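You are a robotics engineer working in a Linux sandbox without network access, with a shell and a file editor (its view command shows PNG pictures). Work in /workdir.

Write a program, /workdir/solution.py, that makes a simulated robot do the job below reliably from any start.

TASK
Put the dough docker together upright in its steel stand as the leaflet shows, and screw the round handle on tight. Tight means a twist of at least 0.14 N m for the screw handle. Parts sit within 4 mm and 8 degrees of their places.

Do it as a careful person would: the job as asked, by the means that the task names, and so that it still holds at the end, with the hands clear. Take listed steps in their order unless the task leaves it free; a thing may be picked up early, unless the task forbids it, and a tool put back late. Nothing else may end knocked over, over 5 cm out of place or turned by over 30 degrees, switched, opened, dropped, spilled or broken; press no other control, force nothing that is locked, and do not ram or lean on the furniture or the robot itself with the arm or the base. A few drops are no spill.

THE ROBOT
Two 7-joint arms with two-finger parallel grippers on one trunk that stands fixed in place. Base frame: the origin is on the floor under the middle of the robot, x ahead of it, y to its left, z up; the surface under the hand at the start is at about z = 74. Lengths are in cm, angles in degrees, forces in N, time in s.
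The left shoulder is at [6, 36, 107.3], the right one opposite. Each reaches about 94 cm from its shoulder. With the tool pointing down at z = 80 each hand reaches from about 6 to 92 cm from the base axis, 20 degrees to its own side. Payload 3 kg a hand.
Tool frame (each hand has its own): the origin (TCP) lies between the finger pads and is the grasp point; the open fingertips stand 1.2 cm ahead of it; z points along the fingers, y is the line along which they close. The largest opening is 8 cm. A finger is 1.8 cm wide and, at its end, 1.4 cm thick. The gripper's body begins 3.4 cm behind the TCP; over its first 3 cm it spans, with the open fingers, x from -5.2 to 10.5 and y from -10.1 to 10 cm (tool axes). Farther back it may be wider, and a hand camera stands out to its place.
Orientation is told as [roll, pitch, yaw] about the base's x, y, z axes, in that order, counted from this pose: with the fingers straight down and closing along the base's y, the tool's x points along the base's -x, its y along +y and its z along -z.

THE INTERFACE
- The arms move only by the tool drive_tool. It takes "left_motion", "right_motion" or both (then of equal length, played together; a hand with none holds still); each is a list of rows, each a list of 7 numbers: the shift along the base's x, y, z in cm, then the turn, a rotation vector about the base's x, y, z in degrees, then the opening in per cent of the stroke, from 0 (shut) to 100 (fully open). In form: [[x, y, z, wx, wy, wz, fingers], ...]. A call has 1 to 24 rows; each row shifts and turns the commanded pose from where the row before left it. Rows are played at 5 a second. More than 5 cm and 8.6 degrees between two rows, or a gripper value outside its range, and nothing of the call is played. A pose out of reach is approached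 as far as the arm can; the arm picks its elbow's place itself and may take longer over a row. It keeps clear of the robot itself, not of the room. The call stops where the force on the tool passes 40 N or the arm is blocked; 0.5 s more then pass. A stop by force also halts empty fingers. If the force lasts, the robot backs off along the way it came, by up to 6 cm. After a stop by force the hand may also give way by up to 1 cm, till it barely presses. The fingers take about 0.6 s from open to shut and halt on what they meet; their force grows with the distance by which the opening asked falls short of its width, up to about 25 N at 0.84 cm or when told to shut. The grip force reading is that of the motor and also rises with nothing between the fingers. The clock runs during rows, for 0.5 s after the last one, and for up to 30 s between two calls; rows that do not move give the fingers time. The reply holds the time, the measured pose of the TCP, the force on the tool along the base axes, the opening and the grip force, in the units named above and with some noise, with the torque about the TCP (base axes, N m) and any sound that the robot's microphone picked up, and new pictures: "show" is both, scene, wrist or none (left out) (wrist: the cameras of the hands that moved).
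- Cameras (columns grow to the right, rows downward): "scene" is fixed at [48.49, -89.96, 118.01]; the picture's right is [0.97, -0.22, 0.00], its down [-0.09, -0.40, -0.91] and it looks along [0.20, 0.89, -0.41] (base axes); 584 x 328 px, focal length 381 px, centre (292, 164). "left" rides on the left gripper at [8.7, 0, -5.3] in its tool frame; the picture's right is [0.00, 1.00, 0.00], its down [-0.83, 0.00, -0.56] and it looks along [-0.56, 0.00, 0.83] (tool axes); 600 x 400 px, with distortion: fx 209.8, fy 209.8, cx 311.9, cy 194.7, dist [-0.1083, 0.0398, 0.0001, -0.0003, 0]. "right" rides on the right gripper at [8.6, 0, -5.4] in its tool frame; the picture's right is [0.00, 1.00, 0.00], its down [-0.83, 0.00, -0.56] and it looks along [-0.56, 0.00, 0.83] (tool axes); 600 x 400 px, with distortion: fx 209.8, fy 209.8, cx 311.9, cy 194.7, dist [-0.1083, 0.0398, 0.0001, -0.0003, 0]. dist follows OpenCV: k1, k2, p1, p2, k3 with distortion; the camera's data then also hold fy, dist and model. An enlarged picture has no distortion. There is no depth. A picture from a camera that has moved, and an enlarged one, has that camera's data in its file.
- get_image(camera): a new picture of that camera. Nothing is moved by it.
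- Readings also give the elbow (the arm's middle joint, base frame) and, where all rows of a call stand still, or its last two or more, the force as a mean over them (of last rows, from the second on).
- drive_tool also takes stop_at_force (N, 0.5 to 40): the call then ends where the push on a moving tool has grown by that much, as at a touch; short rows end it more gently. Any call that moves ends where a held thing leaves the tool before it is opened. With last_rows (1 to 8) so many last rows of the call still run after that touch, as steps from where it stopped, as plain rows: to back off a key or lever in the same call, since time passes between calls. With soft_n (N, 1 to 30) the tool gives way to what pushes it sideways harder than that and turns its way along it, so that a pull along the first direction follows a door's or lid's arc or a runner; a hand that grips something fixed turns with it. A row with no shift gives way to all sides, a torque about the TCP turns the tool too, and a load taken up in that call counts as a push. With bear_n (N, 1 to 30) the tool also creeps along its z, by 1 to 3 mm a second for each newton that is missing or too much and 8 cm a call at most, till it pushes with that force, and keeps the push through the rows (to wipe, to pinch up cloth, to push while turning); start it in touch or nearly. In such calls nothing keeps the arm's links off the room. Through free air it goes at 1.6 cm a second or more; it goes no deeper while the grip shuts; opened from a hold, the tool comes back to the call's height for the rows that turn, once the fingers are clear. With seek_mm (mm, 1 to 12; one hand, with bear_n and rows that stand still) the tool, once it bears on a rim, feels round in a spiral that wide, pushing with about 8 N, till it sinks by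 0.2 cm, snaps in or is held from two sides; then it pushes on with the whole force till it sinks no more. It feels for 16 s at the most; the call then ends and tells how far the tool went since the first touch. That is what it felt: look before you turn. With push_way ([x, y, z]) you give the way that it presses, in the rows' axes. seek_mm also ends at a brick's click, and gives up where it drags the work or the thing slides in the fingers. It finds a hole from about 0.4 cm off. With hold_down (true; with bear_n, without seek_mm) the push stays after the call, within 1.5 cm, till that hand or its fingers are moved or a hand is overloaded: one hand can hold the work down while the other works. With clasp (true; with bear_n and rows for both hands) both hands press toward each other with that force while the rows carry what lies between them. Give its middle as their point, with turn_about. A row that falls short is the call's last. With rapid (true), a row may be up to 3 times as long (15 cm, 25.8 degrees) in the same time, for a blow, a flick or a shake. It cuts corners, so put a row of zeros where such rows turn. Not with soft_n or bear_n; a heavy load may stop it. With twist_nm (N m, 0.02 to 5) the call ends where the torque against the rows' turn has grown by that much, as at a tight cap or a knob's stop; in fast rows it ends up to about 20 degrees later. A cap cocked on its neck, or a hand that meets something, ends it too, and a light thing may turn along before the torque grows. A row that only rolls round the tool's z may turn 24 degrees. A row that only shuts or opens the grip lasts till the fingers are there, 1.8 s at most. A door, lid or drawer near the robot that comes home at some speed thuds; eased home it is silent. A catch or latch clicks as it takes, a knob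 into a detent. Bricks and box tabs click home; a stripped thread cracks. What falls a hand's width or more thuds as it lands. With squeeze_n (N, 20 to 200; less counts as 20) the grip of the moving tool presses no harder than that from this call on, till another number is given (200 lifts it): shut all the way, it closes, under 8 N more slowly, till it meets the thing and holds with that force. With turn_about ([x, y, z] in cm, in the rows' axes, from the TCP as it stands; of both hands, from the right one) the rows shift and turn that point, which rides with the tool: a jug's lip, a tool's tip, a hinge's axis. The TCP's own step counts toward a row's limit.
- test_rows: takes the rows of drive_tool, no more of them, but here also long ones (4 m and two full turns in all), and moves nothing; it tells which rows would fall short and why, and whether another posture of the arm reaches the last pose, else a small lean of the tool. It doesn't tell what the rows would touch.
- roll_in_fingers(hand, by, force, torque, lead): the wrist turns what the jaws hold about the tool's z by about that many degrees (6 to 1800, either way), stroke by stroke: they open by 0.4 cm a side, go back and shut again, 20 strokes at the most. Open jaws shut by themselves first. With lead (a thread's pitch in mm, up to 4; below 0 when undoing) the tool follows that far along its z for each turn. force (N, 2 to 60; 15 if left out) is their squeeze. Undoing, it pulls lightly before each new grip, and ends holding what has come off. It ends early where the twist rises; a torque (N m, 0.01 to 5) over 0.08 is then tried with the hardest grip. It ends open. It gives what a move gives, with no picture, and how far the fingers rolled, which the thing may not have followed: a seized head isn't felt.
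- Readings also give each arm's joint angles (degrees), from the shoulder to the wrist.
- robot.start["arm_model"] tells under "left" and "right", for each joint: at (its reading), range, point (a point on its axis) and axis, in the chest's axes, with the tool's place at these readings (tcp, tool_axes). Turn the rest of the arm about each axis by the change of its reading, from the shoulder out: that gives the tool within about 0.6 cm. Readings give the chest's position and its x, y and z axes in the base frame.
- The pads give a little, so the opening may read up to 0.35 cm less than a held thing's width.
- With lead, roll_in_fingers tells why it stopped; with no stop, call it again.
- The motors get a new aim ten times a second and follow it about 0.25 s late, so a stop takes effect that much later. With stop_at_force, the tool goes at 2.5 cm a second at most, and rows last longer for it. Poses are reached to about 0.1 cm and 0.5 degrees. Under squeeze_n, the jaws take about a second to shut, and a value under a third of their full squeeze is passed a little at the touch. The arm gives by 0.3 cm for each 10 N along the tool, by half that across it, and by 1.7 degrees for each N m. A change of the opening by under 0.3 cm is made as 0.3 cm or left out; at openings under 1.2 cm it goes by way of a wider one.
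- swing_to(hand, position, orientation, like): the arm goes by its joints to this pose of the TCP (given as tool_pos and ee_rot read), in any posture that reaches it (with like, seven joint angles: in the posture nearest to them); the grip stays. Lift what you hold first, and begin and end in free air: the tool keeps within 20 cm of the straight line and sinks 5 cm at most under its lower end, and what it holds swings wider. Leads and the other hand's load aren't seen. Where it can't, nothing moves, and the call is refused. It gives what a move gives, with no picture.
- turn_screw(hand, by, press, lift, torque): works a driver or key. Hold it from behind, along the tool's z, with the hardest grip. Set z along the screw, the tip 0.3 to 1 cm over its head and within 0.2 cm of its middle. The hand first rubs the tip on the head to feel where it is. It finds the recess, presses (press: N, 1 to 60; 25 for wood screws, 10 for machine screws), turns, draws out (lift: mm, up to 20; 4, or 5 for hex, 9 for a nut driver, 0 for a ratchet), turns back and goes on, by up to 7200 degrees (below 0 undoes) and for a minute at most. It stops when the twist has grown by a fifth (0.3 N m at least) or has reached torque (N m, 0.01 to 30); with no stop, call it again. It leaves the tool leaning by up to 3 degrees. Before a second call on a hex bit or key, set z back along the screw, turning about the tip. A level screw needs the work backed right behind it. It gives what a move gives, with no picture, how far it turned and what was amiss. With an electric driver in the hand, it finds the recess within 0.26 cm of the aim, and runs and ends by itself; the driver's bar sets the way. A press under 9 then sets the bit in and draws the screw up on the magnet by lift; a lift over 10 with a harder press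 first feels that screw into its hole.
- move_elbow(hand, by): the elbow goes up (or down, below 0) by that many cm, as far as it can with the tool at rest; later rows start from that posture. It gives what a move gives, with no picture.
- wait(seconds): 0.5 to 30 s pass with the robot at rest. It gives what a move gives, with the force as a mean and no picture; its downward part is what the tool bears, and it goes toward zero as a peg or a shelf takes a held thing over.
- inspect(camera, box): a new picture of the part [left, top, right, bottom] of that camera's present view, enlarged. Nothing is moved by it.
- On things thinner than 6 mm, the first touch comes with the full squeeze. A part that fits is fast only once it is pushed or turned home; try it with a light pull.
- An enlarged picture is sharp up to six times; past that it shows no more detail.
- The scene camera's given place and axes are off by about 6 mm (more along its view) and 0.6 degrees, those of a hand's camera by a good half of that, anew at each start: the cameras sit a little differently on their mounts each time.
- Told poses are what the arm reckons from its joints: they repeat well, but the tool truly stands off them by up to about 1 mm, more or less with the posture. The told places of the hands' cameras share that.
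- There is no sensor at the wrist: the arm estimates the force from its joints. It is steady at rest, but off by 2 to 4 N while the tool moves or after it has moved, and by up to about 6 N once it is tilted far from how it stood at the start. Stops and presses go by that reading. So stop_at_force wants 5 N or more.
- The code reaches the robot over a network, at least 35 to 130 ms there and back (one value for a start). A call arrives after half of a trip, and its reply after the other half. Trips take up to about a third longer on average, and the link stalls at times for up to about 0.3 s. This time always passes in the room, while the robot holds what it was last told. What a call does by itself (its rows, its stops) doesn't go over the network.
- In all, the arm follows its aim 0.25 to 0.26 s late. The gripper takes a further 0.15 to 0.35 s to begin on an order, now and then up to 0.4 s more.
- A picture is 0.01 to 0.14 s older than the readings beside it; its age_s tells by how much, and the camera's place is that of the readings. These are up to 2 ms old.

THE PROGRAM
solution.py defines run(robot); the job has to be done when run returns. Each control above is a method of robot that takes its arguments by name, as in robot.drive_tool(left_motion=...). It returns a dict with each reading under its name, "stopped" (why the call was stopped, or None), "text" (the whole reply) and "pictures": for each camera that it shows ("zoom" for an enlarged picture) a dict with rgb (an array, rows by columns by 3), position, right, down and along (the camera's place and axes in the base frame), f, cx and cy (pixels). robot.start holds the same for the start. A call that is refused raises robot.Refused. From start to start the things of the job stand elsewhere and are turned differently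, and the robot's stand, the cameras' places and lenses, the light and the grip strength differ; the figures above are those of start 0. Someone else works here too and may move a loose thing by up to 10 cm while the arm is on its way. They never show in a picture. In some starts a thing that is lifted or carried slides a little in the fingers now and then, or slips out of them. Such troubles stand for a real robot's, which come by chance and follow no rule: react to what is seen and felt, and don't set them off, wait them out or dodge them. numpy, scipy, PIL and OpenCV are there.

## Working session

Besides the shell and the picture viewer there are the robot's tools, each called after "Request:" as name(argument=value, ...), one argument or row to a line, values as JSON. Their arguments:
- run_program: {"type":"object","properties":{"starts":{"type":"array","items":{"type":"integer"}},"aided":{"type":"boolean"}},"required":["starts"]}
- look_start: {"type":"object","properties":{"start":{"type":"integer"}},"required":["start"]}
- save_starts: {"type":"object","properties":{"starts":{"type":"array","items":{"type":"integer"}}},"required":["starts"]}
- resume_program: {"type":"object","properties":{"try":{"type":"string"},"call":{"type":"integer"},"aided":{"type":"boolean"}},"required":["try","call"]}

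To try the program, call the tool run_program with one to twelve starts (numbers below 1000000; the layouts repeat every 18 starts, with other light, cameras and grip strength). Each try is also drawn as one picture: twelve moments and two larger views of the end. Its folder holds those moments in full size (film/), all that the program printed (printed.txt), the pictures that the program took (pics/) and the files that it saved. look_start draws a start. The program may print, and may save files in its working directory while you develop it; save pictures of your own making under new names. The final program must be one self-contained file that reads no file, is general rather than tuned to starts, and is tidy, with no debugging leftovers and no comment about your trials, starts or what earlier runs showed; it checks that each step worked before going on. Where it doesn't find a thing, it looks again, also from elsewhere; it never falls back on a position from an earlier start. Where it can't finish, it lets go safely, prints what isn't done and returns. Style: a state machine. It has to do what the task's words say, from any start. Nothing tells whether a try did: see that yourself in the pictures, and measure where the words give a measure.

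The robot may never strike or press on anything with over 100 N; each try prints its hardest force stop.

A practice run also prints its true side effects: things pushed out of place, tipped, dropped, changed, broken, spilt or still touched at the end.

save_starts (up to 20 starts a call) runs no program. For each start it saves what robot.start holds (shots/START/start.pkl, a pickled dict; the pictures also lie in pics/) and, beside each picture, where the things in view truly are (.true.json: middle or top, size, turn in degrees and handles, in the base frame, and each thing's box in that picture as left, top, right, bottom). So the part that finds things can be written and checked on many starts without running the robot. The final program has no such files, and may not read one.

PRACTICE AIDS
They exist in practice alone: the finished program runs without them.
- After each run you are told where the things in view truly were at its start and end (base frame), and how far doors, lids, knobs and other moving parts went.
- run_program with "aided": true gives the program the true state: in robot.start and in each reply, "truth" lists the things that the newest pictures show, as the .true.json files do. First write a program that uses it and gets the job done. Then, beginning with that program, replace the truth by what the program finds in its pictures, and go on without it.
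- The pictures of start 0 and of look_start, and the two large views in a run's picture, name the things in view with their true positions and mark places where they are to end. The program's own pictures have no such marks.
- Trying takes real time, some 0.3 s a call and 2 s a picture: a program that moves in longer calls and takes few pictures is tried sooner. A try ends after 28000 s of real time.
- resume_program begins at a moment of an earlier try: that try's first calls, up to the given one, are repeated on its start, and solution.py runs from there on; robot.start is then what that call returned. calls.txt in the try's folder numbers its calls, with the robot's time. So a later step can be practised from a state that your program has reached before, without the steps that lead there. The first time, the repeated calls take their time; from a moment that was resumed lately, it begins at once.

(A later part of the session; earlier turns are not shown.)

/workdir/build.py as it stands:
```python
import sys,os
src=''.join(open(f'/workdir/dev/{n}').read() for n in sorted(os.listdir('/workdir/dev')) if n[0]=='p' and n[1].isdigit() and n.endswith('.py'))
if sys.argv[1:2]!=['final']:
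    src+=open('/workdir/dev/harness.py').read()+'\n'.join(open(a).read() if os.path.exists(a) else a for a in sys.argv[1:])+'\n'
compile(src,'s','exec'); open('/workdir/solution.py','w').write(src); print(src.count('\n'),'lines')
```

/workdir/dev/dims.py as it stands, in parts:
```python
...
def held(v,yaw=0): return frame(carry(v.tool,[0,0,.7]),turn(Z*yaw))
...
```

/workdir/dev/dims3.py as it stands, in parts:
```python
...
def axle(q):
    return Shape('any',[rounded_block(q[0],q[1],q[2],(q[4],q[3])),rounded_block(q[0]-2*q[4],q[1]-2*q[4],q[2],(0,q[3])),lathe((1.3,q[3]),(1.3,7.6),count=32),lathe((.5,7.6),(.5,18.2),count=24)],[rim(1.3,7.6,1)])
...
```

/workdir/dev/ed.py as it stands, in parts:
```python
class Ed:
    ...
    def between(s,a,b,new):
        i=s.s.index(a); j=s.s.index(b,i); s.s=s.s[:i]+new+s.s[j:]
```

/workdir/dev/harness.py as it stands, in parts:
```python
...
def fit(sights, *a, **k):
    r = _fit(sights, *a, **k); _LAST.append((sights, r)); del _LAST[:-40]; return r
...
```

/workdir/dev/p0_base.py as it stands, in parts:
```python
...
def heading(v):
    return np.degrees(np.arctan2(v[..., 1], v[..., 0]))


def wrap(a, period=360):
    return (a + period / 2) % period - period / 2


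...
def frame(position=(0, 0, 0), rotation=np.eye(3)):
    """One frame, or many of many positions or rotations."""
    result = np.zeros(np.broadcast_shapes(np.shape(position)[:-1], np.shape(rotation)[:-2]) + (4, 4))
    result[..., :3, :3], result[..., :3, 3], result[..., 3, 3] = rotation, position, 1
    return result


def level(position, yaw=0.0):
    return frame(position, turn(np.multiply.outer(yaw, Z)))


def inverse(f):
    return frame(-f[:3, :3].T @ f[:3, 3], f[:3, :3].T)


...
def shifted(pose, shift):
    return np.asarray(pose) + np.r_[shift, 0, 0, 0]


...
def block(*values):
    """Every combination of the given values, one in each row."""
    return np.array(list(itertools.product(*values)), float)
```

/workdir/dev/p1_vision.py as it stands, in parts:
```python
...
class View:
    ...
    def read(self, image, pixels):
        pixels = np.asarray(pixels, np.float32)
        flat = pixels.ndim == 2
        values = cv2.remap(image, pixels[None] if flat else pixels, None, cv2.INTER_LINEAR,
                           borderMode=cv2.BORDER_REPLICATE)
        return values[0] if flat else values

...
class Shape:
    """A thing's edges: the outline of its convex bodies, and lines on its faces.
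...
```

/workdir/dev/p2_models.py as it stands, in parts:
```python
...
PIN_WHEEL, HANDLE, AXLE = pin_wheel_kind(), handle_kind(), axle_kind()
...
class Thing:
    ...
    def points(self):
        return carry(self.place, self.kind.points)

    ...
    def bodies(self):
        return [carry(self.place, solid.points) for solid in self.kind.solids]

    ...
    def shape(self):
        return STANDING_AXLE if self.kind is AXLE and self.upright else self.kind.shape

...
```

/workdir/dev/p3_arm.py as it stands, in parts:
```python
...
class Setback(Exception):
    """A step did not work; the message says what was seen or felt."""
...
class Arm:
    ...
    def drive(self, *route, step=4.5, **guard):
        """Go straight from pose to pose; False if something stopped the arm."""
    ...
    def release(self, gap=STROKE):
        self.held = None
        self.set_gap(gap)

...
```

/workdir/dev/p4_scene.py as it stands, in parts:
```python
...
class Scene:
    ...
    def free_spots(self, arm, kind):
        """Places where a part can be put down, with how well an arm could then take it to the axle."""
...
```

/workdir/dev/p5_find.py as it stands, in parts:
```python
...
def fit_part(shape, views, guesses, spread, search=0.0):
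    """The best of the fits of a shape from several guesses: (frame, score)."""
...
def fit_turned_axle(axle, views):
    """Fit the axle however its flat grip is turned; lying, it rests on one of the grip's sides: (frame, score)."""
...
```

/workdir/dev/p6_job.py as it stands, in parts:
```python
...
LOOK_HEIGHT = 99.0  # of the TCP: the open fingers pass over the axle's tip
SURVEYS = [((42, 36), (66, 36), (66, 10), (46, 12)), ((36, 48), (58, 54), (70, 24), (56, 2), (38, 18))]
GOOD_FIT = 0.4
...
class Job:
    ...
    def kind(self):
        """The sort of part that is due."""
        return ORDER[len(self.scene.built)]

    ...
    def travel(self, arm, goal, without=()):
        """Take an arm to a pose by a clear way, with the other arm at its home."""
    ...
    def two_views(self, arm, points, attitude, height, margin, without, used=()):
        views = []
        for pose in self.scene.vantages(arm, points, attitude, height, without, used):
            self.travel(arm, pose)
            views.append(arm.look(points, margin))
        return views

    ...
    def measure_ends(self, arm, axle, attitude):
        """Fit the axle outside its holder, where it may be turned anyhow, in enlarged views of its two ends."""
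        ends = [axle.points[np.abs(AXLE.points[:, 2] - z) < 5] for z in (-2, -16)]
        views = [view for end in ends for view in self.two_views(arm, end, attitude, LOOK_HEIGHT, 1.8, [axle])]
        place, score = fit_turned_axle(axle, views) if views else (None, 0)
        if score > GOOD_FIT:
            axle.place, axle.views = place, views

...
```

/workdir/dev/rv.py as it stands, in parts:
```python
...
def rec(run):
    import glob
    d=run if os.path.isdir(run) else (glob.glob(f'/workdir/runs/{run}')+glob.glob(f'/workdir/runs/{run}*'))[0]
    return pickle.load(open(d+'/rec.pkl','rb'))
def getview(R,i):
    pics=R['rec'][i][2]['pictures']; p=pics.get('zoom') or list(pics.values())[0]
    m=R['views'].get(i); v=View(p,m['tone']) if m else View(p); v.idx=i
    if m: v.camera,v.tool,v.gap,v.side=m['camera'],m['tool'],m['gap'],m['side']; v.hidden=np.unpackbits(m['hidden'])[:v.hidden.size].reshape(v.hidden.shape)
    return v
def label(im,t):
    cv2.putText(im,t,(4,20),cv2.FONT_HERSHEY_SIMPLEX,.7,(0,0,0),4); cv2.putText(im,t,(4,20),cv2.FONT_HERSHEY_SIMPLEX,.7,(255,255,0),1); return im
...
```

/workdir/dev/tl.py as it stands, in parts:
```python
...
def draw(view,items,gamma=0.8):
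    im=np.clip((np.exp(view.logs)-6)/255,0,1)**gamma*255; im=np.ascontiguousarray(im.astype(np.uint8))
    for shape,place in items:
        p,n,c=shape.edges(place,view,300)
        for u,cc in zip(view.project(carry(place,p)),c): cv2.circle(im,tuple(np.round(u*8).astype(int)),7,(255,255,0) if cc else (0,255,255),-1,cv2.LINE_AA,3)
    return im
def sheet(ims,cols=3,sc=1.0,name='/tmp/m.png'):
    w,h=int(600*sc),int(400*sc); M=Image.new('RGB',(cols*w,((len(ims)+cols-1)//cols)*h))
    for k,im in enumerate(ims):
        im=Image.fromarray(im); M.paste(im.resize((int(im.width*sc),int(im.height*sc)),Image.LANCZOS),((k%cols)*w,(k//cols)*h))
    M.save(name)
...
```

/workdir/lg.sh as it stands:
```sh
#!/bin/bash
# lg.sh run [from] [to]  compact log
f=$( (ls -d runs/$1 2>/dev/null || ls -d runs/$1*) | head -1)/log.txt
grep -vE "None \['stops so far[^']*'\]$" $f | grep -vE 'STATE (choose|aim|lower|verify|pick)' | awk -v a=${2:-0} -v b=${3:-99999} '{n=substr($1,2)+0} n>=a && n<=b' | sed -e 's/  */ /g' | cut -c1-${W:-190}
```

```bash
cd /workdir; cat dev/p0_base.py dev/p1_vision.py; cat dev/t18.py
```

```text
"""Put the dough docker together in its stand and screw the handle on.

Lengths are in cm and angles in degrees. A "frame" is a 4x4 matrix; a "pose" is
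[x, y, z, roll, pitch, yaw] of a tool, with the yaw counted on past a half turn.
"""
import collections
import contextlib
import itertools

import cv2
import numpy as np
from scipy import ndimage
from scipy.spatial.transform import Rotation

# ---------------------------------------------------------------- geometry

X, Y, Z = np.eye(3)
TOOL_DOWN = np.diag([-1.0, 1.0, -1.0])


def unit(v):
    return v / np.maximum(np.linalg.norm(v, axis=-1, keepdims=True), 1e-9)


def turn(vector):
    """Rotation matrix of a rotation vector."""
    return Rotation.from_rotvec(vector, degrees=True).as_matrix()


def turn_vector(matrix):
    return Rotation.from_matrix(matrix).as_rotvec(degrees=True)


def turn_onto(a, b):
    """The least rotation that takes direction a to direction b."""
    axis = np.cross(a, b)
    return turn(unit(axis if np.linalg.norm(axis) > 1e-9 else X) * angle(a, b))


def angle(a, b):
    return np.degrees(np.arccos(np.clip((unit(a) * unit(b)).sum(-1), -1, 1)))


def heading(v):
    return np.degrees(np.arctan2(v[..., 1], v[..., 0]))


def wrap(a, period=360):
    return (a + period / 2) % period - period / 2


def apart(a, b):
    """Distance of two points as seen from above."""
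    return np.linalg.norm(np.asarray(a)[..., :2] - np.asarray(b)[..., :2], axis=-1)


def frame(position=(0, 0, 0), rotation=np.eye(3)):
    """One frame, or many of many positions or rotations."""
    result = np.zeros(np.broadcast_shapes(np.shape(position)[:-1], np.shape(rotation)[:-2]) + (4, 4))
    result[..., :3, :3], result[..., :3, 3], result[..., 3, 3] = rotation, position, 1
    return result


def level(position, yaw=0.0):
    return frame(position, turn(np.multiply.outer(yaw, Z)))


def inverse(f):
    return frame(-f[:3, :3].T @ f[:3, 3], f[:3, :3].T)


def carry(f, points):
    """Points of frame f, told in the frame that f is told in."""
    return np.asarray(points) @ f[:3, :3].T + f[:3, 3]


def tool_axes(poses):
    return Rotation.from_euler("xyz", np.asarray(poses)[..., 3:], degrees=True).as_matrix() @ TOOL_DOWN


def frame_of(pose):
    return frame(pose[:3], tool_axes(pose))


def pose_of(f):
    turns = Rotation.from_matrix(f[..., :3, :3] @ TOOL_DOWN).as_euler("xyz", degrees=True)
    return np.concatenate([f[..., :3, 3], turns], axis=-1)


def pose_near(f, other):
    """The pose of a frame, with the yaw that is nearest to another pose's."""
    pose = pose_of(f)
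    pose[5] = other[5] + wrap(pose[5] - other[5])
    return pose


def shifted(pose, shift):
    return np.asarray(pose) + np.r_[shift, 0, 0, 0]


def trace(poses):
    """Closely spaced poses on the straight lines from each pose to the next."""
    return np.vstack([np.linspace(a, b, int(max(np.linalg.norm((b - a)[:3]) / 1.5, np.abs(b - a)[3:].max() / 6)) + 2)
                      for a, b in zip(poses, poses[1:])])


def circle(radius, z, count=48):
    a = np.arange(count) * 2 * np.pi / count
    return np.c_[radius * np.cos(a), radius * np.sin(a), np.full(count, z)]


def lathe(*profile, count=48):
    """Points on a round convex body with the given (radius, z) profile."""
    return np.vstack([circle(r, z, count) for r, z in profile])


def block(*values):
    """Every combination of the given values, one in each row."""
    return np.array(list(itertools.product(*values)), float)


# ---------------------------------------------------------------- pictures

WOOD = np.array([0.26, -0.41])  # log(R/G), log(B/G) of the table top in a neutral picture


def soft(value, width):
    return np.clip(0.5 + value / (2 * width), 0, 1)


class View:
    """An undistorted picture and the frame of its camera."""

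    def __init__(self, picture, tone=(*WOOD, 4.85)):
        rgb = np.ascontiguousarray(picture["rgb"])
        self.f, self.centre = picture["f"], np.array([picture["cx"], picture["cy"]])
        if picture.get("dist") is not None:
            lens = np.array([[self.f, 0, self.centre[0]], [0, self.f, self.centre[1]], [0, 0, 1]])
            rgb = cv2.undistort(rgb, lens, np.array(picture["dist"], float))
        axes = np.c_[picture["right"], picture["down"], picture["along"]]
        self.camera = frame(picture["position"], Rotation.from_matrix(axes).as_matrix())
        self.size = np.array(rgb.shape[1::-1])
        self.logs = np.log(cv2.GaussianBlur(rgb.astype(np.float32), (0, 0), 1.0 if self.f > 400 else 0.7) + 6)
        self.tone = tone  # the wood's two colour ratios and its log brightness in this camera
        self.hidden = np.zeros(rgb.shape[:2], np.uint8)
        self.maps = {}

    def seen_from(self, f):
        """The same view, with its camera told in frame f."""
        other = object.__new__(View)
        other.__dict__.update(self.__dict__, camera=inverse(f) @ self.camera)
        return other

    def local(self, points):
        return (points - self.camera[:3, 3]) @ self.camera[:3, :3]

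    def project(self, points):
        p = self.local(points)
        return p[..., :2] / np.maximum(p[..., 2:], 0.3) * self.f + self.centre

    def inside(self, pixels, margin=2):
        return np.all((pixels >= margin) & (pixels <= self.size - 1 - margin), axis=-1)

    def read(self, image, pixels):
        pixels = np.asarray(pixels, np.float32)
        flat = pixels.ndim == 2
        values = cv2.remap(image, pixels[None] if flat else pixels, None, cv2.INTER_LINEAR,
                           borderMode=cv2.BORDER_REPLICATE)
        return values[0] if flat else values

    def paint(self, bodies, mask=None):
        """Mask of convex bodies, each given by its points."""
        mask = np.zeros_like(self.hidden) if mask is None else mask
        for body in bodies:
            hull = cv2.convexHull(np.clip(self.project(body), -2e4, 2e4).astype(np.float32))
            cv2.fillConvexPoly(mask, np.round(hull * 8).astype(np.int32), 1, shift=3)
        return mask

    def colour(self, name):
        """How well each pixel shows the named colour, from 0 to 1."""
        if name not in self.maps:
            red = self.logs[..., 0] - self.logs[..., 1] + WOOD[0] - self.tone[0]
            blue = self.logs[..., 2] - self.logs[..., 1] + WOOD[1] - self.tone[1]
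            light = self.logs.mean(2) - self.tone[2]
            grey = np.minimum.reduce([soft(blue - 0.6 * red + 0.38, 0.1), soft(red + 0.2, 0.1),
                                      soft(0.13 - blue, 0.08), soft(0.3 - red, 0.08)])
            self.maps[name] = {
                "red": lambda: soft(red + 0.5 * blue - 0.33, 0.2),
                "blue": lambda: soft(blue - 0.4 * red - 0.22, 0.2),
                "green": lambda: np.minimum(soft(-0.15 - red, 0.15), soft(-0.1 - blue, 0.1)),
                "wood": lambda: np.minimum.reduce([soft(red - 0.1, 0.08), soft(0.55 - red, 0.1),
                                                   soft(-0.25 - blue, 0.08), soft(light + 0.8, 0.2)]),
                "grey": lambda: grey,
                "pale": lambda: np.minimum(grey, soft(light + 0.6, 0.2)),
                "black": lambda: np.minimum(grey, soft(-0.4 - light, 0.2)),
                "rough": lambda: soft(cv2.morphologyEx(light, cv2.MORPH_GRADIENT, np.ones((5, 5))) - 0.2, 0.1),
                "dark": lambda: soft(-0.75 - light, 0.6),
                "any": lambda: np.zeros_like(light),
            }[name]().astype(np.float32)
        return self.maps[name]

    def layers(self, name):
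        """The three log colours and the named colour's map, as one image."""
        if (name, "layers") not in self.maps:
            self.maps[name, "layers"] = np.dstack([self.logs, self.colour(name)])
        return self.maps[name, "layers"]


class Shape:
    """A thing's edges: the outline of its convex bodies, and lines on its faces.

    The plain bodies lack its colour. A line is given as its points, the normals of the face that it
    lies on, and whether the colour ends there.
    """

    def __init__(self, colour, bodies=(), lines=(), plain=()):
        self.colour, self.lines = colour, list(lines)
        self.bodies = list(bodies) + list(plain)
        self.coloured = [True] * len(bodies) + [False] * len(plain)

    def edges(self, place, view, count=160):
        """Points along the edges in view, their outward normals, and whether the colour ends there."""
        pieces = []
        for body, coloured in zip(self.bodies, self.coloured):
            hull = cv2.convexHull(view.project(carry(place, body)).astype(np.float32), returnPoints=False).ravel()
            pieces.append((body[hull], body[np.roll(hull, -1)], np.tile((coloured, True), (len(hull), 1))))
        eye = carry(inverse(place), view.camera[:3, 3])
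        for line, face, coloured in self.lines:
            k = np.flatnonzero((unit(eye - line) * face).sum(1)[:-1] > 0.12)
            pieces.append((line[k], line[k + 1], np.tile((coloured, False), (len(k), 1))))
        starts, ends, flags = (np.vstack(column) for column in zip(*pieces))
        if not len(starts):
            return starts, starts[:, :2], flags[:, 0]
        a, b = view.project(carry(place, starts)), view.project(carry(place, ends))
        lengths = np.minimum(np.linalg.norm(b - a, axis=1), 900)
        run = np.cumsum(lengths)
        marks = np.arange(1.0, run[-1], np.clip(run[-1] / count, 2, 12))
        k = np.searchsorted(run, marks)
        points = ends[k] - ((run[k] - marks) / lengths[k])[:, None] * (ends - starts)[k]
        normals = unit(b - a)[k, ::-1] * [1, -1]
        pixels = view.project(carry(place, points))
        keep = view.inside(pixels)
        if keep.any():
            keep &= view.read(view.hidden, pixels) == 0
            if len(self.bodies) > 1:
                whole = view.paint([carry(place, body) for body in self.bodies])
                keep &= ~flags[k, 1] | (view.read(whole, np.round(pixels + 2.2 * normals)) == 0)
        return points[keep], normals[keep], flags[k, 0][keep]


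def edge_strength(view, colour, pixels, normals, coloured, reach):
    """Offsets along each normal and how much an edge shows there, from 0 to 1."""
    step = max(1.0, reach / 16)
    offsets = np.arange(-reach - step, reach + step + 0.01, step)
    profile = view.read(view.layers(colour), pixels[:, None] + offsets[:, None] * normals[:, None])
    change = profile[:, 2:] - profile[:, :-2]
    contrast = np.linalg.norm(change[..., :3], axis=2)
    contrast = contrast / (contrast + 0.14)
    if colour == "any":
        return offsets[1:-1], contrast
    ending = np.clip(-change[..., 3], 0, None)
    share = (coloured * (0.55 - 0.4 * profile[:, -1, 3]))[:, None]
    return offsets[1:-1], (1 - share) * contrast + share * ending / (ending + 0.1)


def find_edges(view, colour, pixels, normals, coloured, reach):
    """For each pixel: how far along its normal the likeliest edge lies, and its strength."""
    offsets, strength = edge_strength(view, colour, pixels, normals, coloured, reach)
    rows = np.arange(len(pixels))
    peaks = np.zeros_like(strength)
    peaks[:, 1:-1] = strength[:, 1:-1] * (strength[:, 1:-1] >= np.maximum(strength[:, :-2], strength[:, 2:]))
    best = np.clip(np.argmax(peaks * (1 - 0.45 * (offsets / reach) ** 2), axis=1), 1, len(offsets) - 2)
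    left, top, right = (strength[rows, best + i] for i in (-1, 0, 1))
    between = np.clip(0.5 * (left - right) / np.minimum(left - 2 * top + right, -1e-6), -0.5, 0.5)
    return offsets[best] + between * (offsets[1] - offsets[0]), peaks[rows, best]


def best_shift(view, shape, place, reach):
    """The shift in the picture, up to reach pixels, that lays the shape best on edges."""
    points, normals, coloured = shape.edges(place, view)
    if len(points) < 10:
        return np.zeros(2)
    span = int(reach * 1.42) + 2
    offsets, strength = edge_strength(view, shape.colour, view.project(carry(place, points)), normals, coloured, span)
    line = np.arange(-reach, reach + 0.01, max(1.0, reach / 30))
    shifts = np.stack(np.meshgrid(line, line), -1).reshape(-1, 2)
    column = (shifts @ normals.T - offsets[0]) / (offsets[1] - offsets[0])
    votes = view.read(strength.astype(np.float32) ** 2,
                      np.dstack([column, np.broadcast_to(np.arange(len(points)), column.shape)])).mean(1)
    return shifts[np.argmax(votes * (1 - 0.1 * (shifts ** 2).sum(1) / reach ** 2))]


def fit(sights, guess, spread, reaches=(16, 10, 6, 4, 3), search=0.0, slack=1.0):
    """Lay a thing on its edges in several views; gives its frame and the share of edge that is met.

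    sights: (view, shape) pairs. spread: how far the guess may be off, as three shifts and three
    turns. search: how far to look for it first. slack: scales how far the views may disagree.
    """
    place = guess.copy()
    ranges = np.array([np.linalg.norm(view.local(place[:3, 3])) for view, _ in sights])
    scales = np.array([view.f for view, _ in sights]) / ranges
    shifts = np.array([best_shift(view, shape, place, min(search * scale, 110)) if search else np.zeros(2)
                       for (view, shape), scale in zip(sights, scales)])
    loose = np.repeat(slack * scales * (0.005 + 0.0025 * ranges), 2)
    prior = 1 / np.r_[spread, loose] ** 2
    met = [0.0]
    for reach in reaches:
        normal, gradient, met = np.diag(prior), np.zeros(len(prior)), []
        off = np.r_[place[:3, 3] - guess[:3, 3], turn_vector(place[:3, :3] @ guess[:3, :3].T), shifts.ravel()]
        for i, (view, shape) in enumerate(sights):
            points, normals, coloured = shape.edges(place, view)
            if len(points) < 10:
                met.append(0.0)
                continue
            points = carry(place, points)
            pixels = view.project(points) + shifts[i]
            miss, strength = find_edges(view, shape.colour, pixels, normals, coloured, reach)
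            local = view.local(points)
            pull = np.c_[normals, -(normals * local[:, :2]).sum(1) / local[:, 2]] * (view.f / local[:, 2:])
            pull = pull @ view.camera[:3, :3].T
            rows = np.zeros((len(points), len(prior)))
            rows[:, :3] = pull
            rows[:, 3:6] = np.radians(np.cross(points - place[:3, 3], pull))
            rows[:, 6 + 2 * i:8 + 2 * i] = normals
            trust = np.clip(strength / 0.3 - 1, 0, 1)
            weight = trust / (1 + (miss / (0.4 * reach)) ** 2) * 60 / len(points)
            normal += rows.T @ (rows * weight[:, None])
            gradient += rows.T @ (weight * miss)
            met.append(np.mean(trust * np.exp(-0.5 * (miss / 1.5) ** 2)))
        step = np.linalg.solve(normal, gradient - prior * off)
        place = frame(place[:3, 3] + step[:3], turn(step[3:6]) @ place[:3, :3])
        shifts = shifts + step[6:].reshape(-1, 2)
    discord = np.max(np.abs(shifts.ravel()) / loose)
    return place, 0.5 * (np.mean(met) + np.min(met)) / (1 + (discord / 6) ** 4)


# yaw of a fallen axle
exec(open('/workdir/dev/rv.py').read().split("if __name__")[0])
import glob
FOOT=Shape("black",AXLE.shape.bodies[:1],plain=AXLE.shape.bodies[1:2])
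ims=[]
for run in sorted(sum((glob.glob(f'/workdir/runs/{a}*') for a in sys.argv[1:]),[])):
    R=rec(run); seen=set()
    for n,f in enumerate(R['fits']):
        if len(f)==5 or f[0]!='axle' or len(f[1])!=2 or tuple(f[1]) in seen or f[3]<.4: continue
        name,idx,place,score=f; T=[t for t in R['rec'][idx[0]][2].get('truth',[]) if t['name']=='docker axle']
        if not T or 94.2<place[2,3]: continue
        seen.add(tuple(idx))
        V=[getview(R,i) for i in idx]; sc=[]
        for a in range(-90,90,15):
            q,s=fit([(v,FOOT) for v in V],place@level((0,0,0),a)@frame(Z*-15),[0.1,0.1,0.1,.5,.5,.5],reaches=(6,4,3,3),search=.3) if 0 else fit([(v,FOOT) for v in V],place@level((0,0,0),a),[0.1,0.1,0.1,.5,.5,.5],reaches=(6,4,3,3),search=.3); sc.append((s,wrap(heading((inverse(place)@q)[:3,0]),180),q))
        b=max(sc,key=lambda r:r[0])
        print(run[-11:],n,idx,f'tilt {T[0]["tilt"]} err {wrap(T[0]["yaw"]-90-heading(place[:,0]),180):.0f} best {b[1]:.0f}',' '.join(f'{a:.0f}:{s*100:.0f}' for s,a,_ in sc), T[0] if len(ims)==0 else '')
        ims+=[label(draw(v,[(AXLE.shape,b[2])]),run[-7:]+f' {v.idx}') for v in V]
sheet(ims[:12],3,.8)
```

```bash
cd /workdir; export OMP_NUM_THREADS=1 OPENBLAS_NUM_THREADS=1; cp -r dev dev_bak_1800; cat > dev/t20.py <<'E'
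exec(open('/workdir/dev/rv.py').read().split("if __name__")[0])
import glob
FOOT=Shape("black",AXLE.shape.bodies[:1],plain=AXLE.shape.bodies[1:2])
ims=[]
for run in sorted(sum((glob.glob(f'/workdir/runs/{a}*') for a in sys.argv[1:]),[])):
    R=rec(run); seen=set()
    for n,f in enumerate(R['fits']):
        if len(f)==5 or f[0]!='axle' or len(f[1])!=4 or tuple(f[1]) in seen or f[3]<.4: continue
        name,idx,place,score=f; T=[t for t in R['rec'][idx[0]][2].get('truth',[]) if t['name']=='docker axle']
        if not T or place[2,2]<.9: continue
        seen.add(tuple(idx))
        V=[getview(R,i) for i in idx[2:]]; sc=[]
        mid=place@frame(Z*-15); 
        for a in range(-90,90,15):
            q,s=fit([(v,FOOT) for v in V],place@level((0,0,0),a),[0.1,0.1,0.1,.3,.3,3],reaches=(8,6,4,3,3),search=.3,slack=.5); sc.append((s,wrap(heading((inverse(place)@q)[:3,0]),180),q))
        b=max(sc,key=lambda r:r[0])
        print(run[-11:],n,idx,f'tilt {T[0]["tilt"]} err {wrap(T[0]["yaw"]-90-heading(place[:,0]),180):.0f} best {b[1]:.0f}',' '.join(f'{a:.0f}:{s*100:.0f}' for s,a,_ in sc))
        ims+=[label(draw(v,[(AXLE.shape,b[2])]),run[-7:]+f' {v.idx}') for v in V]
sheet(ims[:12],3,.8)
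E
python3 dev/t20.py 026 027
```

```text
026_start21 20 [131, 133, 135, 138] tilt 0 err -0 best -0 81:36 -71:35 -60:32 -48:31 -39:32 -8:44 -0:58 8:42 21:38 44:28 71:38 74:38
026_start22 22 [173, 176, 179, 182] tilt 0 err 9 best -32 -80:34 -77:32 -62:30 -33:51 -32:53 -13:51 1:52 7:49 34:35 36:37 61:29 73:34
026_start31 29 [312, 314, 316, 319] tilt 0 err 7 best 2 80:35 -74:34 -71:30 -34:27 -28:28 -15:31 2:47 4:47 27:21 53:26 66:33 74:38
027_start31 20 [133, 135, 137, 140] tilt 0 err -78 best -76 -80:47 -76:55 -68:43 -53:37 -30:27 -4:38 -0:39 8:35 30:32 46:33 56:29 76:27
027_start31 28 [284, 287, 290, 293] tilt 0 err 7 best 0 -86:34 -69:33 -70:37 -45:26 -21:38 -8:44 0:56 6:54 27:25 51:31 60:34 73:30
```

```bash
cd /workdir; export OMP_NUM_THREADS=1 OPENBLAS_NUM_THREADS=1; cd dev; cat ed.py; python3 - <<'E'
exec(open('/workdir/dev/ed.py').read())
with Ed('p2_models.py') as e:
    e('DISTANT_AXLE = ', 'FLAT_GRIP = Shape("black", AXLE.shape.bodies[:1], plain=AXLE.shape.bodies[1:2])\nDISTANT_AXLE = ')
with Ed('p5_find.py') as e:
    e('''    along = axle.place[:3, 2]
    square''','''    if axle.upright:
        guesses = axle.place @ level((0, 0, 0), np.arange(0, 180, 15))
        return fit_part(FLAT_GRIP, views, guesses, (0.1, 0.1, 0.1, 0.3, 0.3, 3), search=0.3)
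    along = axle.place[:3, 2]
    square''')
    e('''    guesses = [frame(Z * up) @ square @ level(Z * slide, a)
               for a, slide, up in block(range(0, 180, 20 if axle.upright else 90), (0, -0.6, 0.6), (0, 0.5))]
''','''    guesses = [frame(Z * up) @ square @ level(Z * slide, a) for a, slide, up in block((0, 90), (0, -0.6, 0.6), (0, 0.5))]
''')
with Ed('p6_job.py') as e:
    e.between('    def measure_ends(','    def measure_in_hand','''    def measure_ends(self, arm, axle, attitude):
        """Fit the axle outside its holder, where it may be turned anyhow, in enlarged views of its ends."""
        views = []
        for z in (-16, -16 if axle.upright else -2):
            end = axle.points[np.abs(AXLE.points[:, 2] - z) < 5]
            views += self.two_views(arm, end, attitude, LOOK_HEIGHT, 1.8, [axle], views)
        place, score = fit_turned_axle(axle, views) if views else (None, 0)
        if score > GOOD_FIT:
            axle.place, axle.views = place, axle.views if axle.upright else views

''')
    e('''        spots = SURVEYS[self.setbacks > 1 and self.surveys % 2]
        self.surveys += 1
        for arm in self.arms:
            own = []
            for x, y in spots:
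''','''        self.surveys += 1
        for arm in self.arms:
            own = []
            for x, y in SURVEYS[self.setbacks > 1 and self.surveys % 2 == 0 and not arm.held]:
''')
E
grep -n "def measure_ends" -A12 p6_job.py; cd ..; W=170 ./lg.sh 027_start19 | grep -v "^.\{0,12\}    " | sed -n 25,70p
```

```text
class Ed:
    def __init__(s,p): s.p='/workdir/dev/'+p; s.s=open(s.p).read()
    def __enter__(s): return s
    def __exit__(s,t,*a):
        if t is None: open(s.p,'w').write(s.s)
    def __call__(s,a,b):
        assert s.s.count(a)==1,(s.s.count(a),a)
        s.s=s.s.replace(a,b)
    def between(s,a,b,new):
        i=s.s.index(a); j=s.s.index(b,i); s.s=s.s[:i]+new+s.s[j:]
80:    def measure_ends(self, arm, axle, attitude):
81-        """Fit the axle outside its holder, where it may be turned anyhow, in enlarged views of its ends."""
82-        views = []
83-        for z in (-16, -16 if axle.upright else -2):
84-            end = axle.points[np.abs(AXLE.points[:, 2] - z) < 5]
85-            views += self.two_views(arm, end, attitude, LOOK_HEIGHT, 1.8, [axle], views)
86-        place, score = fit_turned_axle(axle, views) if views else (None, 0)
87-        if score > GOOD_FIT:
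88-            axle.place, axle.views = place, axle.views if axle.upright else views
89-
90-    def measure_in_hand(self, arm):
91-        """Correct the place of the held part, which may have slid in the fingers; False if it can't be made out."""
92-        held = arm.held
[73 t83] fit#11 spacer [69, 72] [ 61.91 -38.14 74.98] axis [ 0.01 -0.79 0.62] tilt 52.0 yaw -126.7 score 0.76 (0.1s)
[73 t83] fit#12 spacer [69, 72] [ 61.94 -38.21 74.83] axis [ 0.01 -0.79 0.62] tilt 51.8 yaw -141.5 score 0.78 (0.1s)
[73 t83] fit#13 spacer [69, 72] [ 61.88 -38.07 75.16] axis [ 0.02 -0.79 0.61] tilt 52.2 yaw -138.2 score 0.76 (0.0s)
[75 t86] move_elbow right {'hand': 'right', 'by': 30} pos [76.27, -51.5, 99.07] [0.0, 0.0, 1.4] F [-0.2, -2.3, -0.7] T [0.13, 0.05, 0.04] gap 8.0 | None ['right hand out 
[78 t88] fit#14 spacer [75, 77] [ 78.19 -33.76 74.22] axis [-0.02 -0.01 1. ] tilt 1.5 yaw 3.6 score 0.89 (0.1s)
[78 t88] fit#15 spacer [75, 77] [ 78.15 -33.8 74.51] axis [-0.01 -0. 1. ] tilt 0.8 yaw 3.5 score 0.86 (0.0s)
[82 t93] move_elbow right {'hand': 'right', 'by': 30} pos [55.66, -37.67, 99.11] [0.0, 0.0, 6.0] F [-0.4, 0.4, 0.1] T [-0.04, 0.1, 0.0] gap 8.0 | None ['right hand out of
[83 t93] fit#16 handle [79, 82] [ 64.9 -29.48 76.42] axis [-0.96 -0.28 -0.01] tilt 90.6 yaw -64.9 score 0.75 (1.0s)
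[83 t93] plan axle right [ 70.57 -21.94 92.11 0.06 -0.19 14.72] held [ 0. -0. -2.7] tau 0 gap 2.8 cost 0.9 without [] (3.4s)
[85 t99] fit#17 axle [32, 34, 84] [ 70.56 -21.94 94.8 ] axis [-0. -0. 1.] tilt 0.2 yaw -0.4 score 0.69 (0.1s)
[93 t109] DROPPED axle ('rows', np.int64(11)) [58.44 2.43 99.06 -0.1 0.1 16.4 ]
[94 t110] SETBACK the axle slipped out of the fingers
[94 t110] STATE recover 0
[96 t112] STATE survey 0
[98 t116] swing_to right {'hand': 'right', 'position': [42.0, -35.9976, 102.0], 'orientation': [0, 0, 0], 'like': [0, -30, 0, 156, 0, 54, 0]} pos [42.05, -35.95, 102.05] 
[102 t120] move_elbow left {'hand': 'left', 'by': 30} pos [65.96, 35.94, 101.96] [0.0, 0.0, 0.0] F [-0.3, 1.4, -1.2] T [-0.23, -0.07, -0.4] gap 8.0 | None ['left hand out
[109 t127] swing_to left {'hand': 'left', 'position': [42.0, 36.0024, 102.0], 'orientation': [0, 0, 0], 'like': [0, -30, 0, 156, 0, 54, 0]} pos [42.04, 35.97, 102.02] [0.
[117 t135] move_elbow right {'hand': 'right', 'by': 30} pos [46.03, -12.06, 101.96] [-0.1, 0.1, -0.1] F [1.7, -0.7, 0.3] T [0.19, 0.24, 0.07] gap 8.0 | None ['right hand 
[118 t135] views [99, 102, 104, 106, 110, 112, 114, 117] tones [ 0.27 -0.43 4.89 0.27 -0.41 4.85]
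[118 t135] fixtures stand [64.7 -3.54] 1.5 0.76; leaflet [81.02 -8.15] -0.8 0.91; axle board [ 63.64 -27.56] 0.2 0.72; pin wheel board [62.89 19.66] 0.4 0.75
[118 t135] loose guide wheel [ 55.26 -36.19]; guide wheel [ 53.53 -23.96]; pin wheel [64.18 23.77]; pin wheel [68.29 10.63]; pin wheel [58.86 10.82]; pin wheel [48.33 26.
[118 t135] STATE measure 0
[122 t141] fit#18 axle [119, 121] [ 70.56 -22.2 94.24] axis [0.02 0.04 1. ] tilt 2.7 yaw 0.1 score 0.11 (0.1s)
[126 t144] fit#19 axle [123, 125] [ 70.61 -21.29 94.76] axis [-0.01 0.03 1. ] tilt 1.6 yaw 0.2 score 0.06 (0.1s)
[130 t149] move_elbow right {'hand': 'right', 'by': 30} pos [43.5, 1.51, 98.98] [0.1, 0.1, 31.0] F [0.1, -1.3, -2.1] T [0.23, -0.08, 0.13] gap 8.0 | None ['right hand out
[131 t149] fit#20 axle [127, 130] [39.88 -5.7 74.14] axis [-0.99 -0. -0.17] tilt 99.5 yaw -85.8 score 0.61 (0.8s)
[131 t149] fit#21 axle [127, 130] [39.25 -5.72 74.06] axis [-0.99 -0.01 -0.16] tilt 99.3 yaw -85.5 score 0.67 (0.9s)
[133 t154] move_elbow right {'hand': 'right', 'by': 30} pos [31.66, 8.77, 98.98] [0.1, 0.1, 31.0] F [1.2, -2.7, 0.5] T [0.3, 0.14, 0.04] gap 8.0 | None ['right hand out o
[140 t161] move_elbow right {'hand': 'right', 'by': 30} pos [47.36, 13.49, 98.99] [0.1, 0.1, 31.0] F [-0.1, -0.9, -1.3] T [0.02, -0.09, 0.03] gap 8.0 | None ['right hand 
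[141 t161] fit#22 axle [133, 135, 137, 140] [39.39 -5.77 73.99] axis [-0.99 -0. -0.14] tilt 98.1 yaw 4.6 score 0.57 (0.4s)
[141 t161] fit#23 axle [133, 135, 137, 140] [39.33 -5.69 74.36] axis [-0.99 0. -0.13] tilt 97.4 yaw 2.8 score 0.54 (0.0s)
[141 t161] plan axle left [48.25 -5.71 75.82 0.39 12.58 0.02] held [8.39 0. 3.37] tau 110 gap 2.8 cost 1.9 without [] (11.5s)
[144 t180] move_elbow left {'hand': 'left', 'by': 30} pos [48.21, -5.68, 80.12] [0.4, 12.4, 0.0] F [-0.1, 0.0, -1.0] T [-0.05, -0.08, -0.19] gap 2.81 | None ['left hand o
[145 t180] fit#24 axle [133, 135, 137, 140, 144] [39.32 -5.79 74.35] axis [-0.99 0. -0.13] tilt 97.3 yaw -4.0 score 0.56 (0.1s)
[149 t185] STATE set_down 0
[151 t189] move_elbow left {'hand': 'left', 'by': 30} pos [47.45, -7.43, 77.99] [0.1, 20.1, -44.7] F [-0.1, 1.4, -1.7] T [-0.13, -0.11, -0.25] gap 0.9 | None ['left hand 
[154 t189] inhand#25 axle [153] [10.33 -0.01 -1.4 ] moved [ 1.91 -0.01 -4.71] [-0.04 23.31 -0.01] scores [0. 0.58 0.38 0.19 0. 0. 0. 0. 0.08 0.71 0. 0. 0.57 0.61 0. 0.09 
[154 t189] SETBACK there is no place to put the axle down
[154 t189] STATE recover 0
[155 t191] STATE survey 0
[165 t203] swing_to left {'hand': 'left', 'position': [42.0, 36.0024, 102.0], 'orientation': [0, 0, 0], 'like': [0, -30, 0, 156, 0, 54, 0]} pos [41.98, 36.01, 102.01] [0.
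[173 t210] views [156, 158, 160, 162, 166, 168, 170, 172] tones [ 0.27 -0.44 4.89 0.27 -0.41 4.9 ]
[173 t210] fixtures stand [64.7 -3.54] 1.5 0.76; leaflet [81.04 -8.19] -0.7 0.90; axle board [ 63.64 -27.55] 0.2 0.70; pin wheel board [62.87 19.79] 0.3 0.75
[173 t210] loose guide wheel [ 55.26 -36.19]; guide wheel [ 53.53 -23.96]; pin wheel [64.18 23.77]; pin wheel [68.29 10.63]; pin wheel [58.86 10.82]; pin wheel [48.33 26.
[173 t210] STATE measure 0
[173 t210] STATE set_down 0
```

```bash
cd /workdir; grep -l Traceback runs/*/log.txt | head -20; grep -h SETBACK runs/02[0-7]*/log.txt | sed 's/.*SETBACK //' | sed 's/[0-9.]\+//g' | sort | uniq -c | sort -rn; cd dev; python3 - <<'E'
exec(open('/workdir/dev/ed.py').read())
with Ed('p6_job.py') as e:
    e('''                raise Setback(f"there is no place to put the {kind.name} down")
''','''                self.let_down(arm)
                raise Setback(f"the {kind.name} had to be put down as it hung")
''')
    e('''    def rise(self, arm, by):''','''    def let_down(self, arm):
        """Lower the held part on a free place by touch alone."""
        spots, _ = self.scene.free_spots(arm, arm.held.kind)
        if not len(spots):
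            raise Setback(f"there is no place to put the {arm.held.kind.name} down")
        pose = np.r_[spots[0] + 2 * Z, 0, 0, heading(spots[0] - arm.shoulder)]
        self.travel(arm, shifted(pose, Z * (3 - arm.held.kind.low)))
        arm.drive(pose, stop_at_force=6)
        arm.release()
        self.rise(arm, 6)

    def rise(self, arm, by):''')
E
cd ..; python3 build.py
```

```text
runs/011_start1/log.txt
runs/011_start12/log.txt
runs/013_start25/log.txt
     45 no axle is in sight and within reach
     26 the axle slipped out of the fingers
     25 the axle does not find its way in
     24 no handle is in sight and within reach
     11 there is no place to put the axle down
     11 the right arm fell short of its pose
     11 the pin wheel slipped out of the fingers
     11 the axle is not where it was
     10 no pin wheel is in sight and within reach
      9 the left arm fell short of its pose
      9 no spacer is in sight and within reach
      7 the handle is not screwed home
      5 the spacer slipped out of the fingers
      5 the handle slipped out of the fingers
      5 the axle can't be made out in the fingers
      4 the spacer caught  cm down its way
      4 the guide wheel slipped out of the fingers
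      3 the right arm was stopped: dropped
      3 the fingers closed to  cm on the pin wheel
      3 the fingers closed to  cm on the axle
      3 not in sight: handle
      2 the handle is not where it was
      2 the handle caught - cm down its way
      2 the handle caught  cm down its way
      2 the guide wheel is not where it was
      2 not in sight: pin wheel
      1 the pin wheel is not where it was
      1 the pin wheel is not in its place
      1 the fingers closed to  cm on the spacer
      1 the axle is not in its place
      1 the axle caught  cm down its way
      1 not in sight: axle
1928 lines
```

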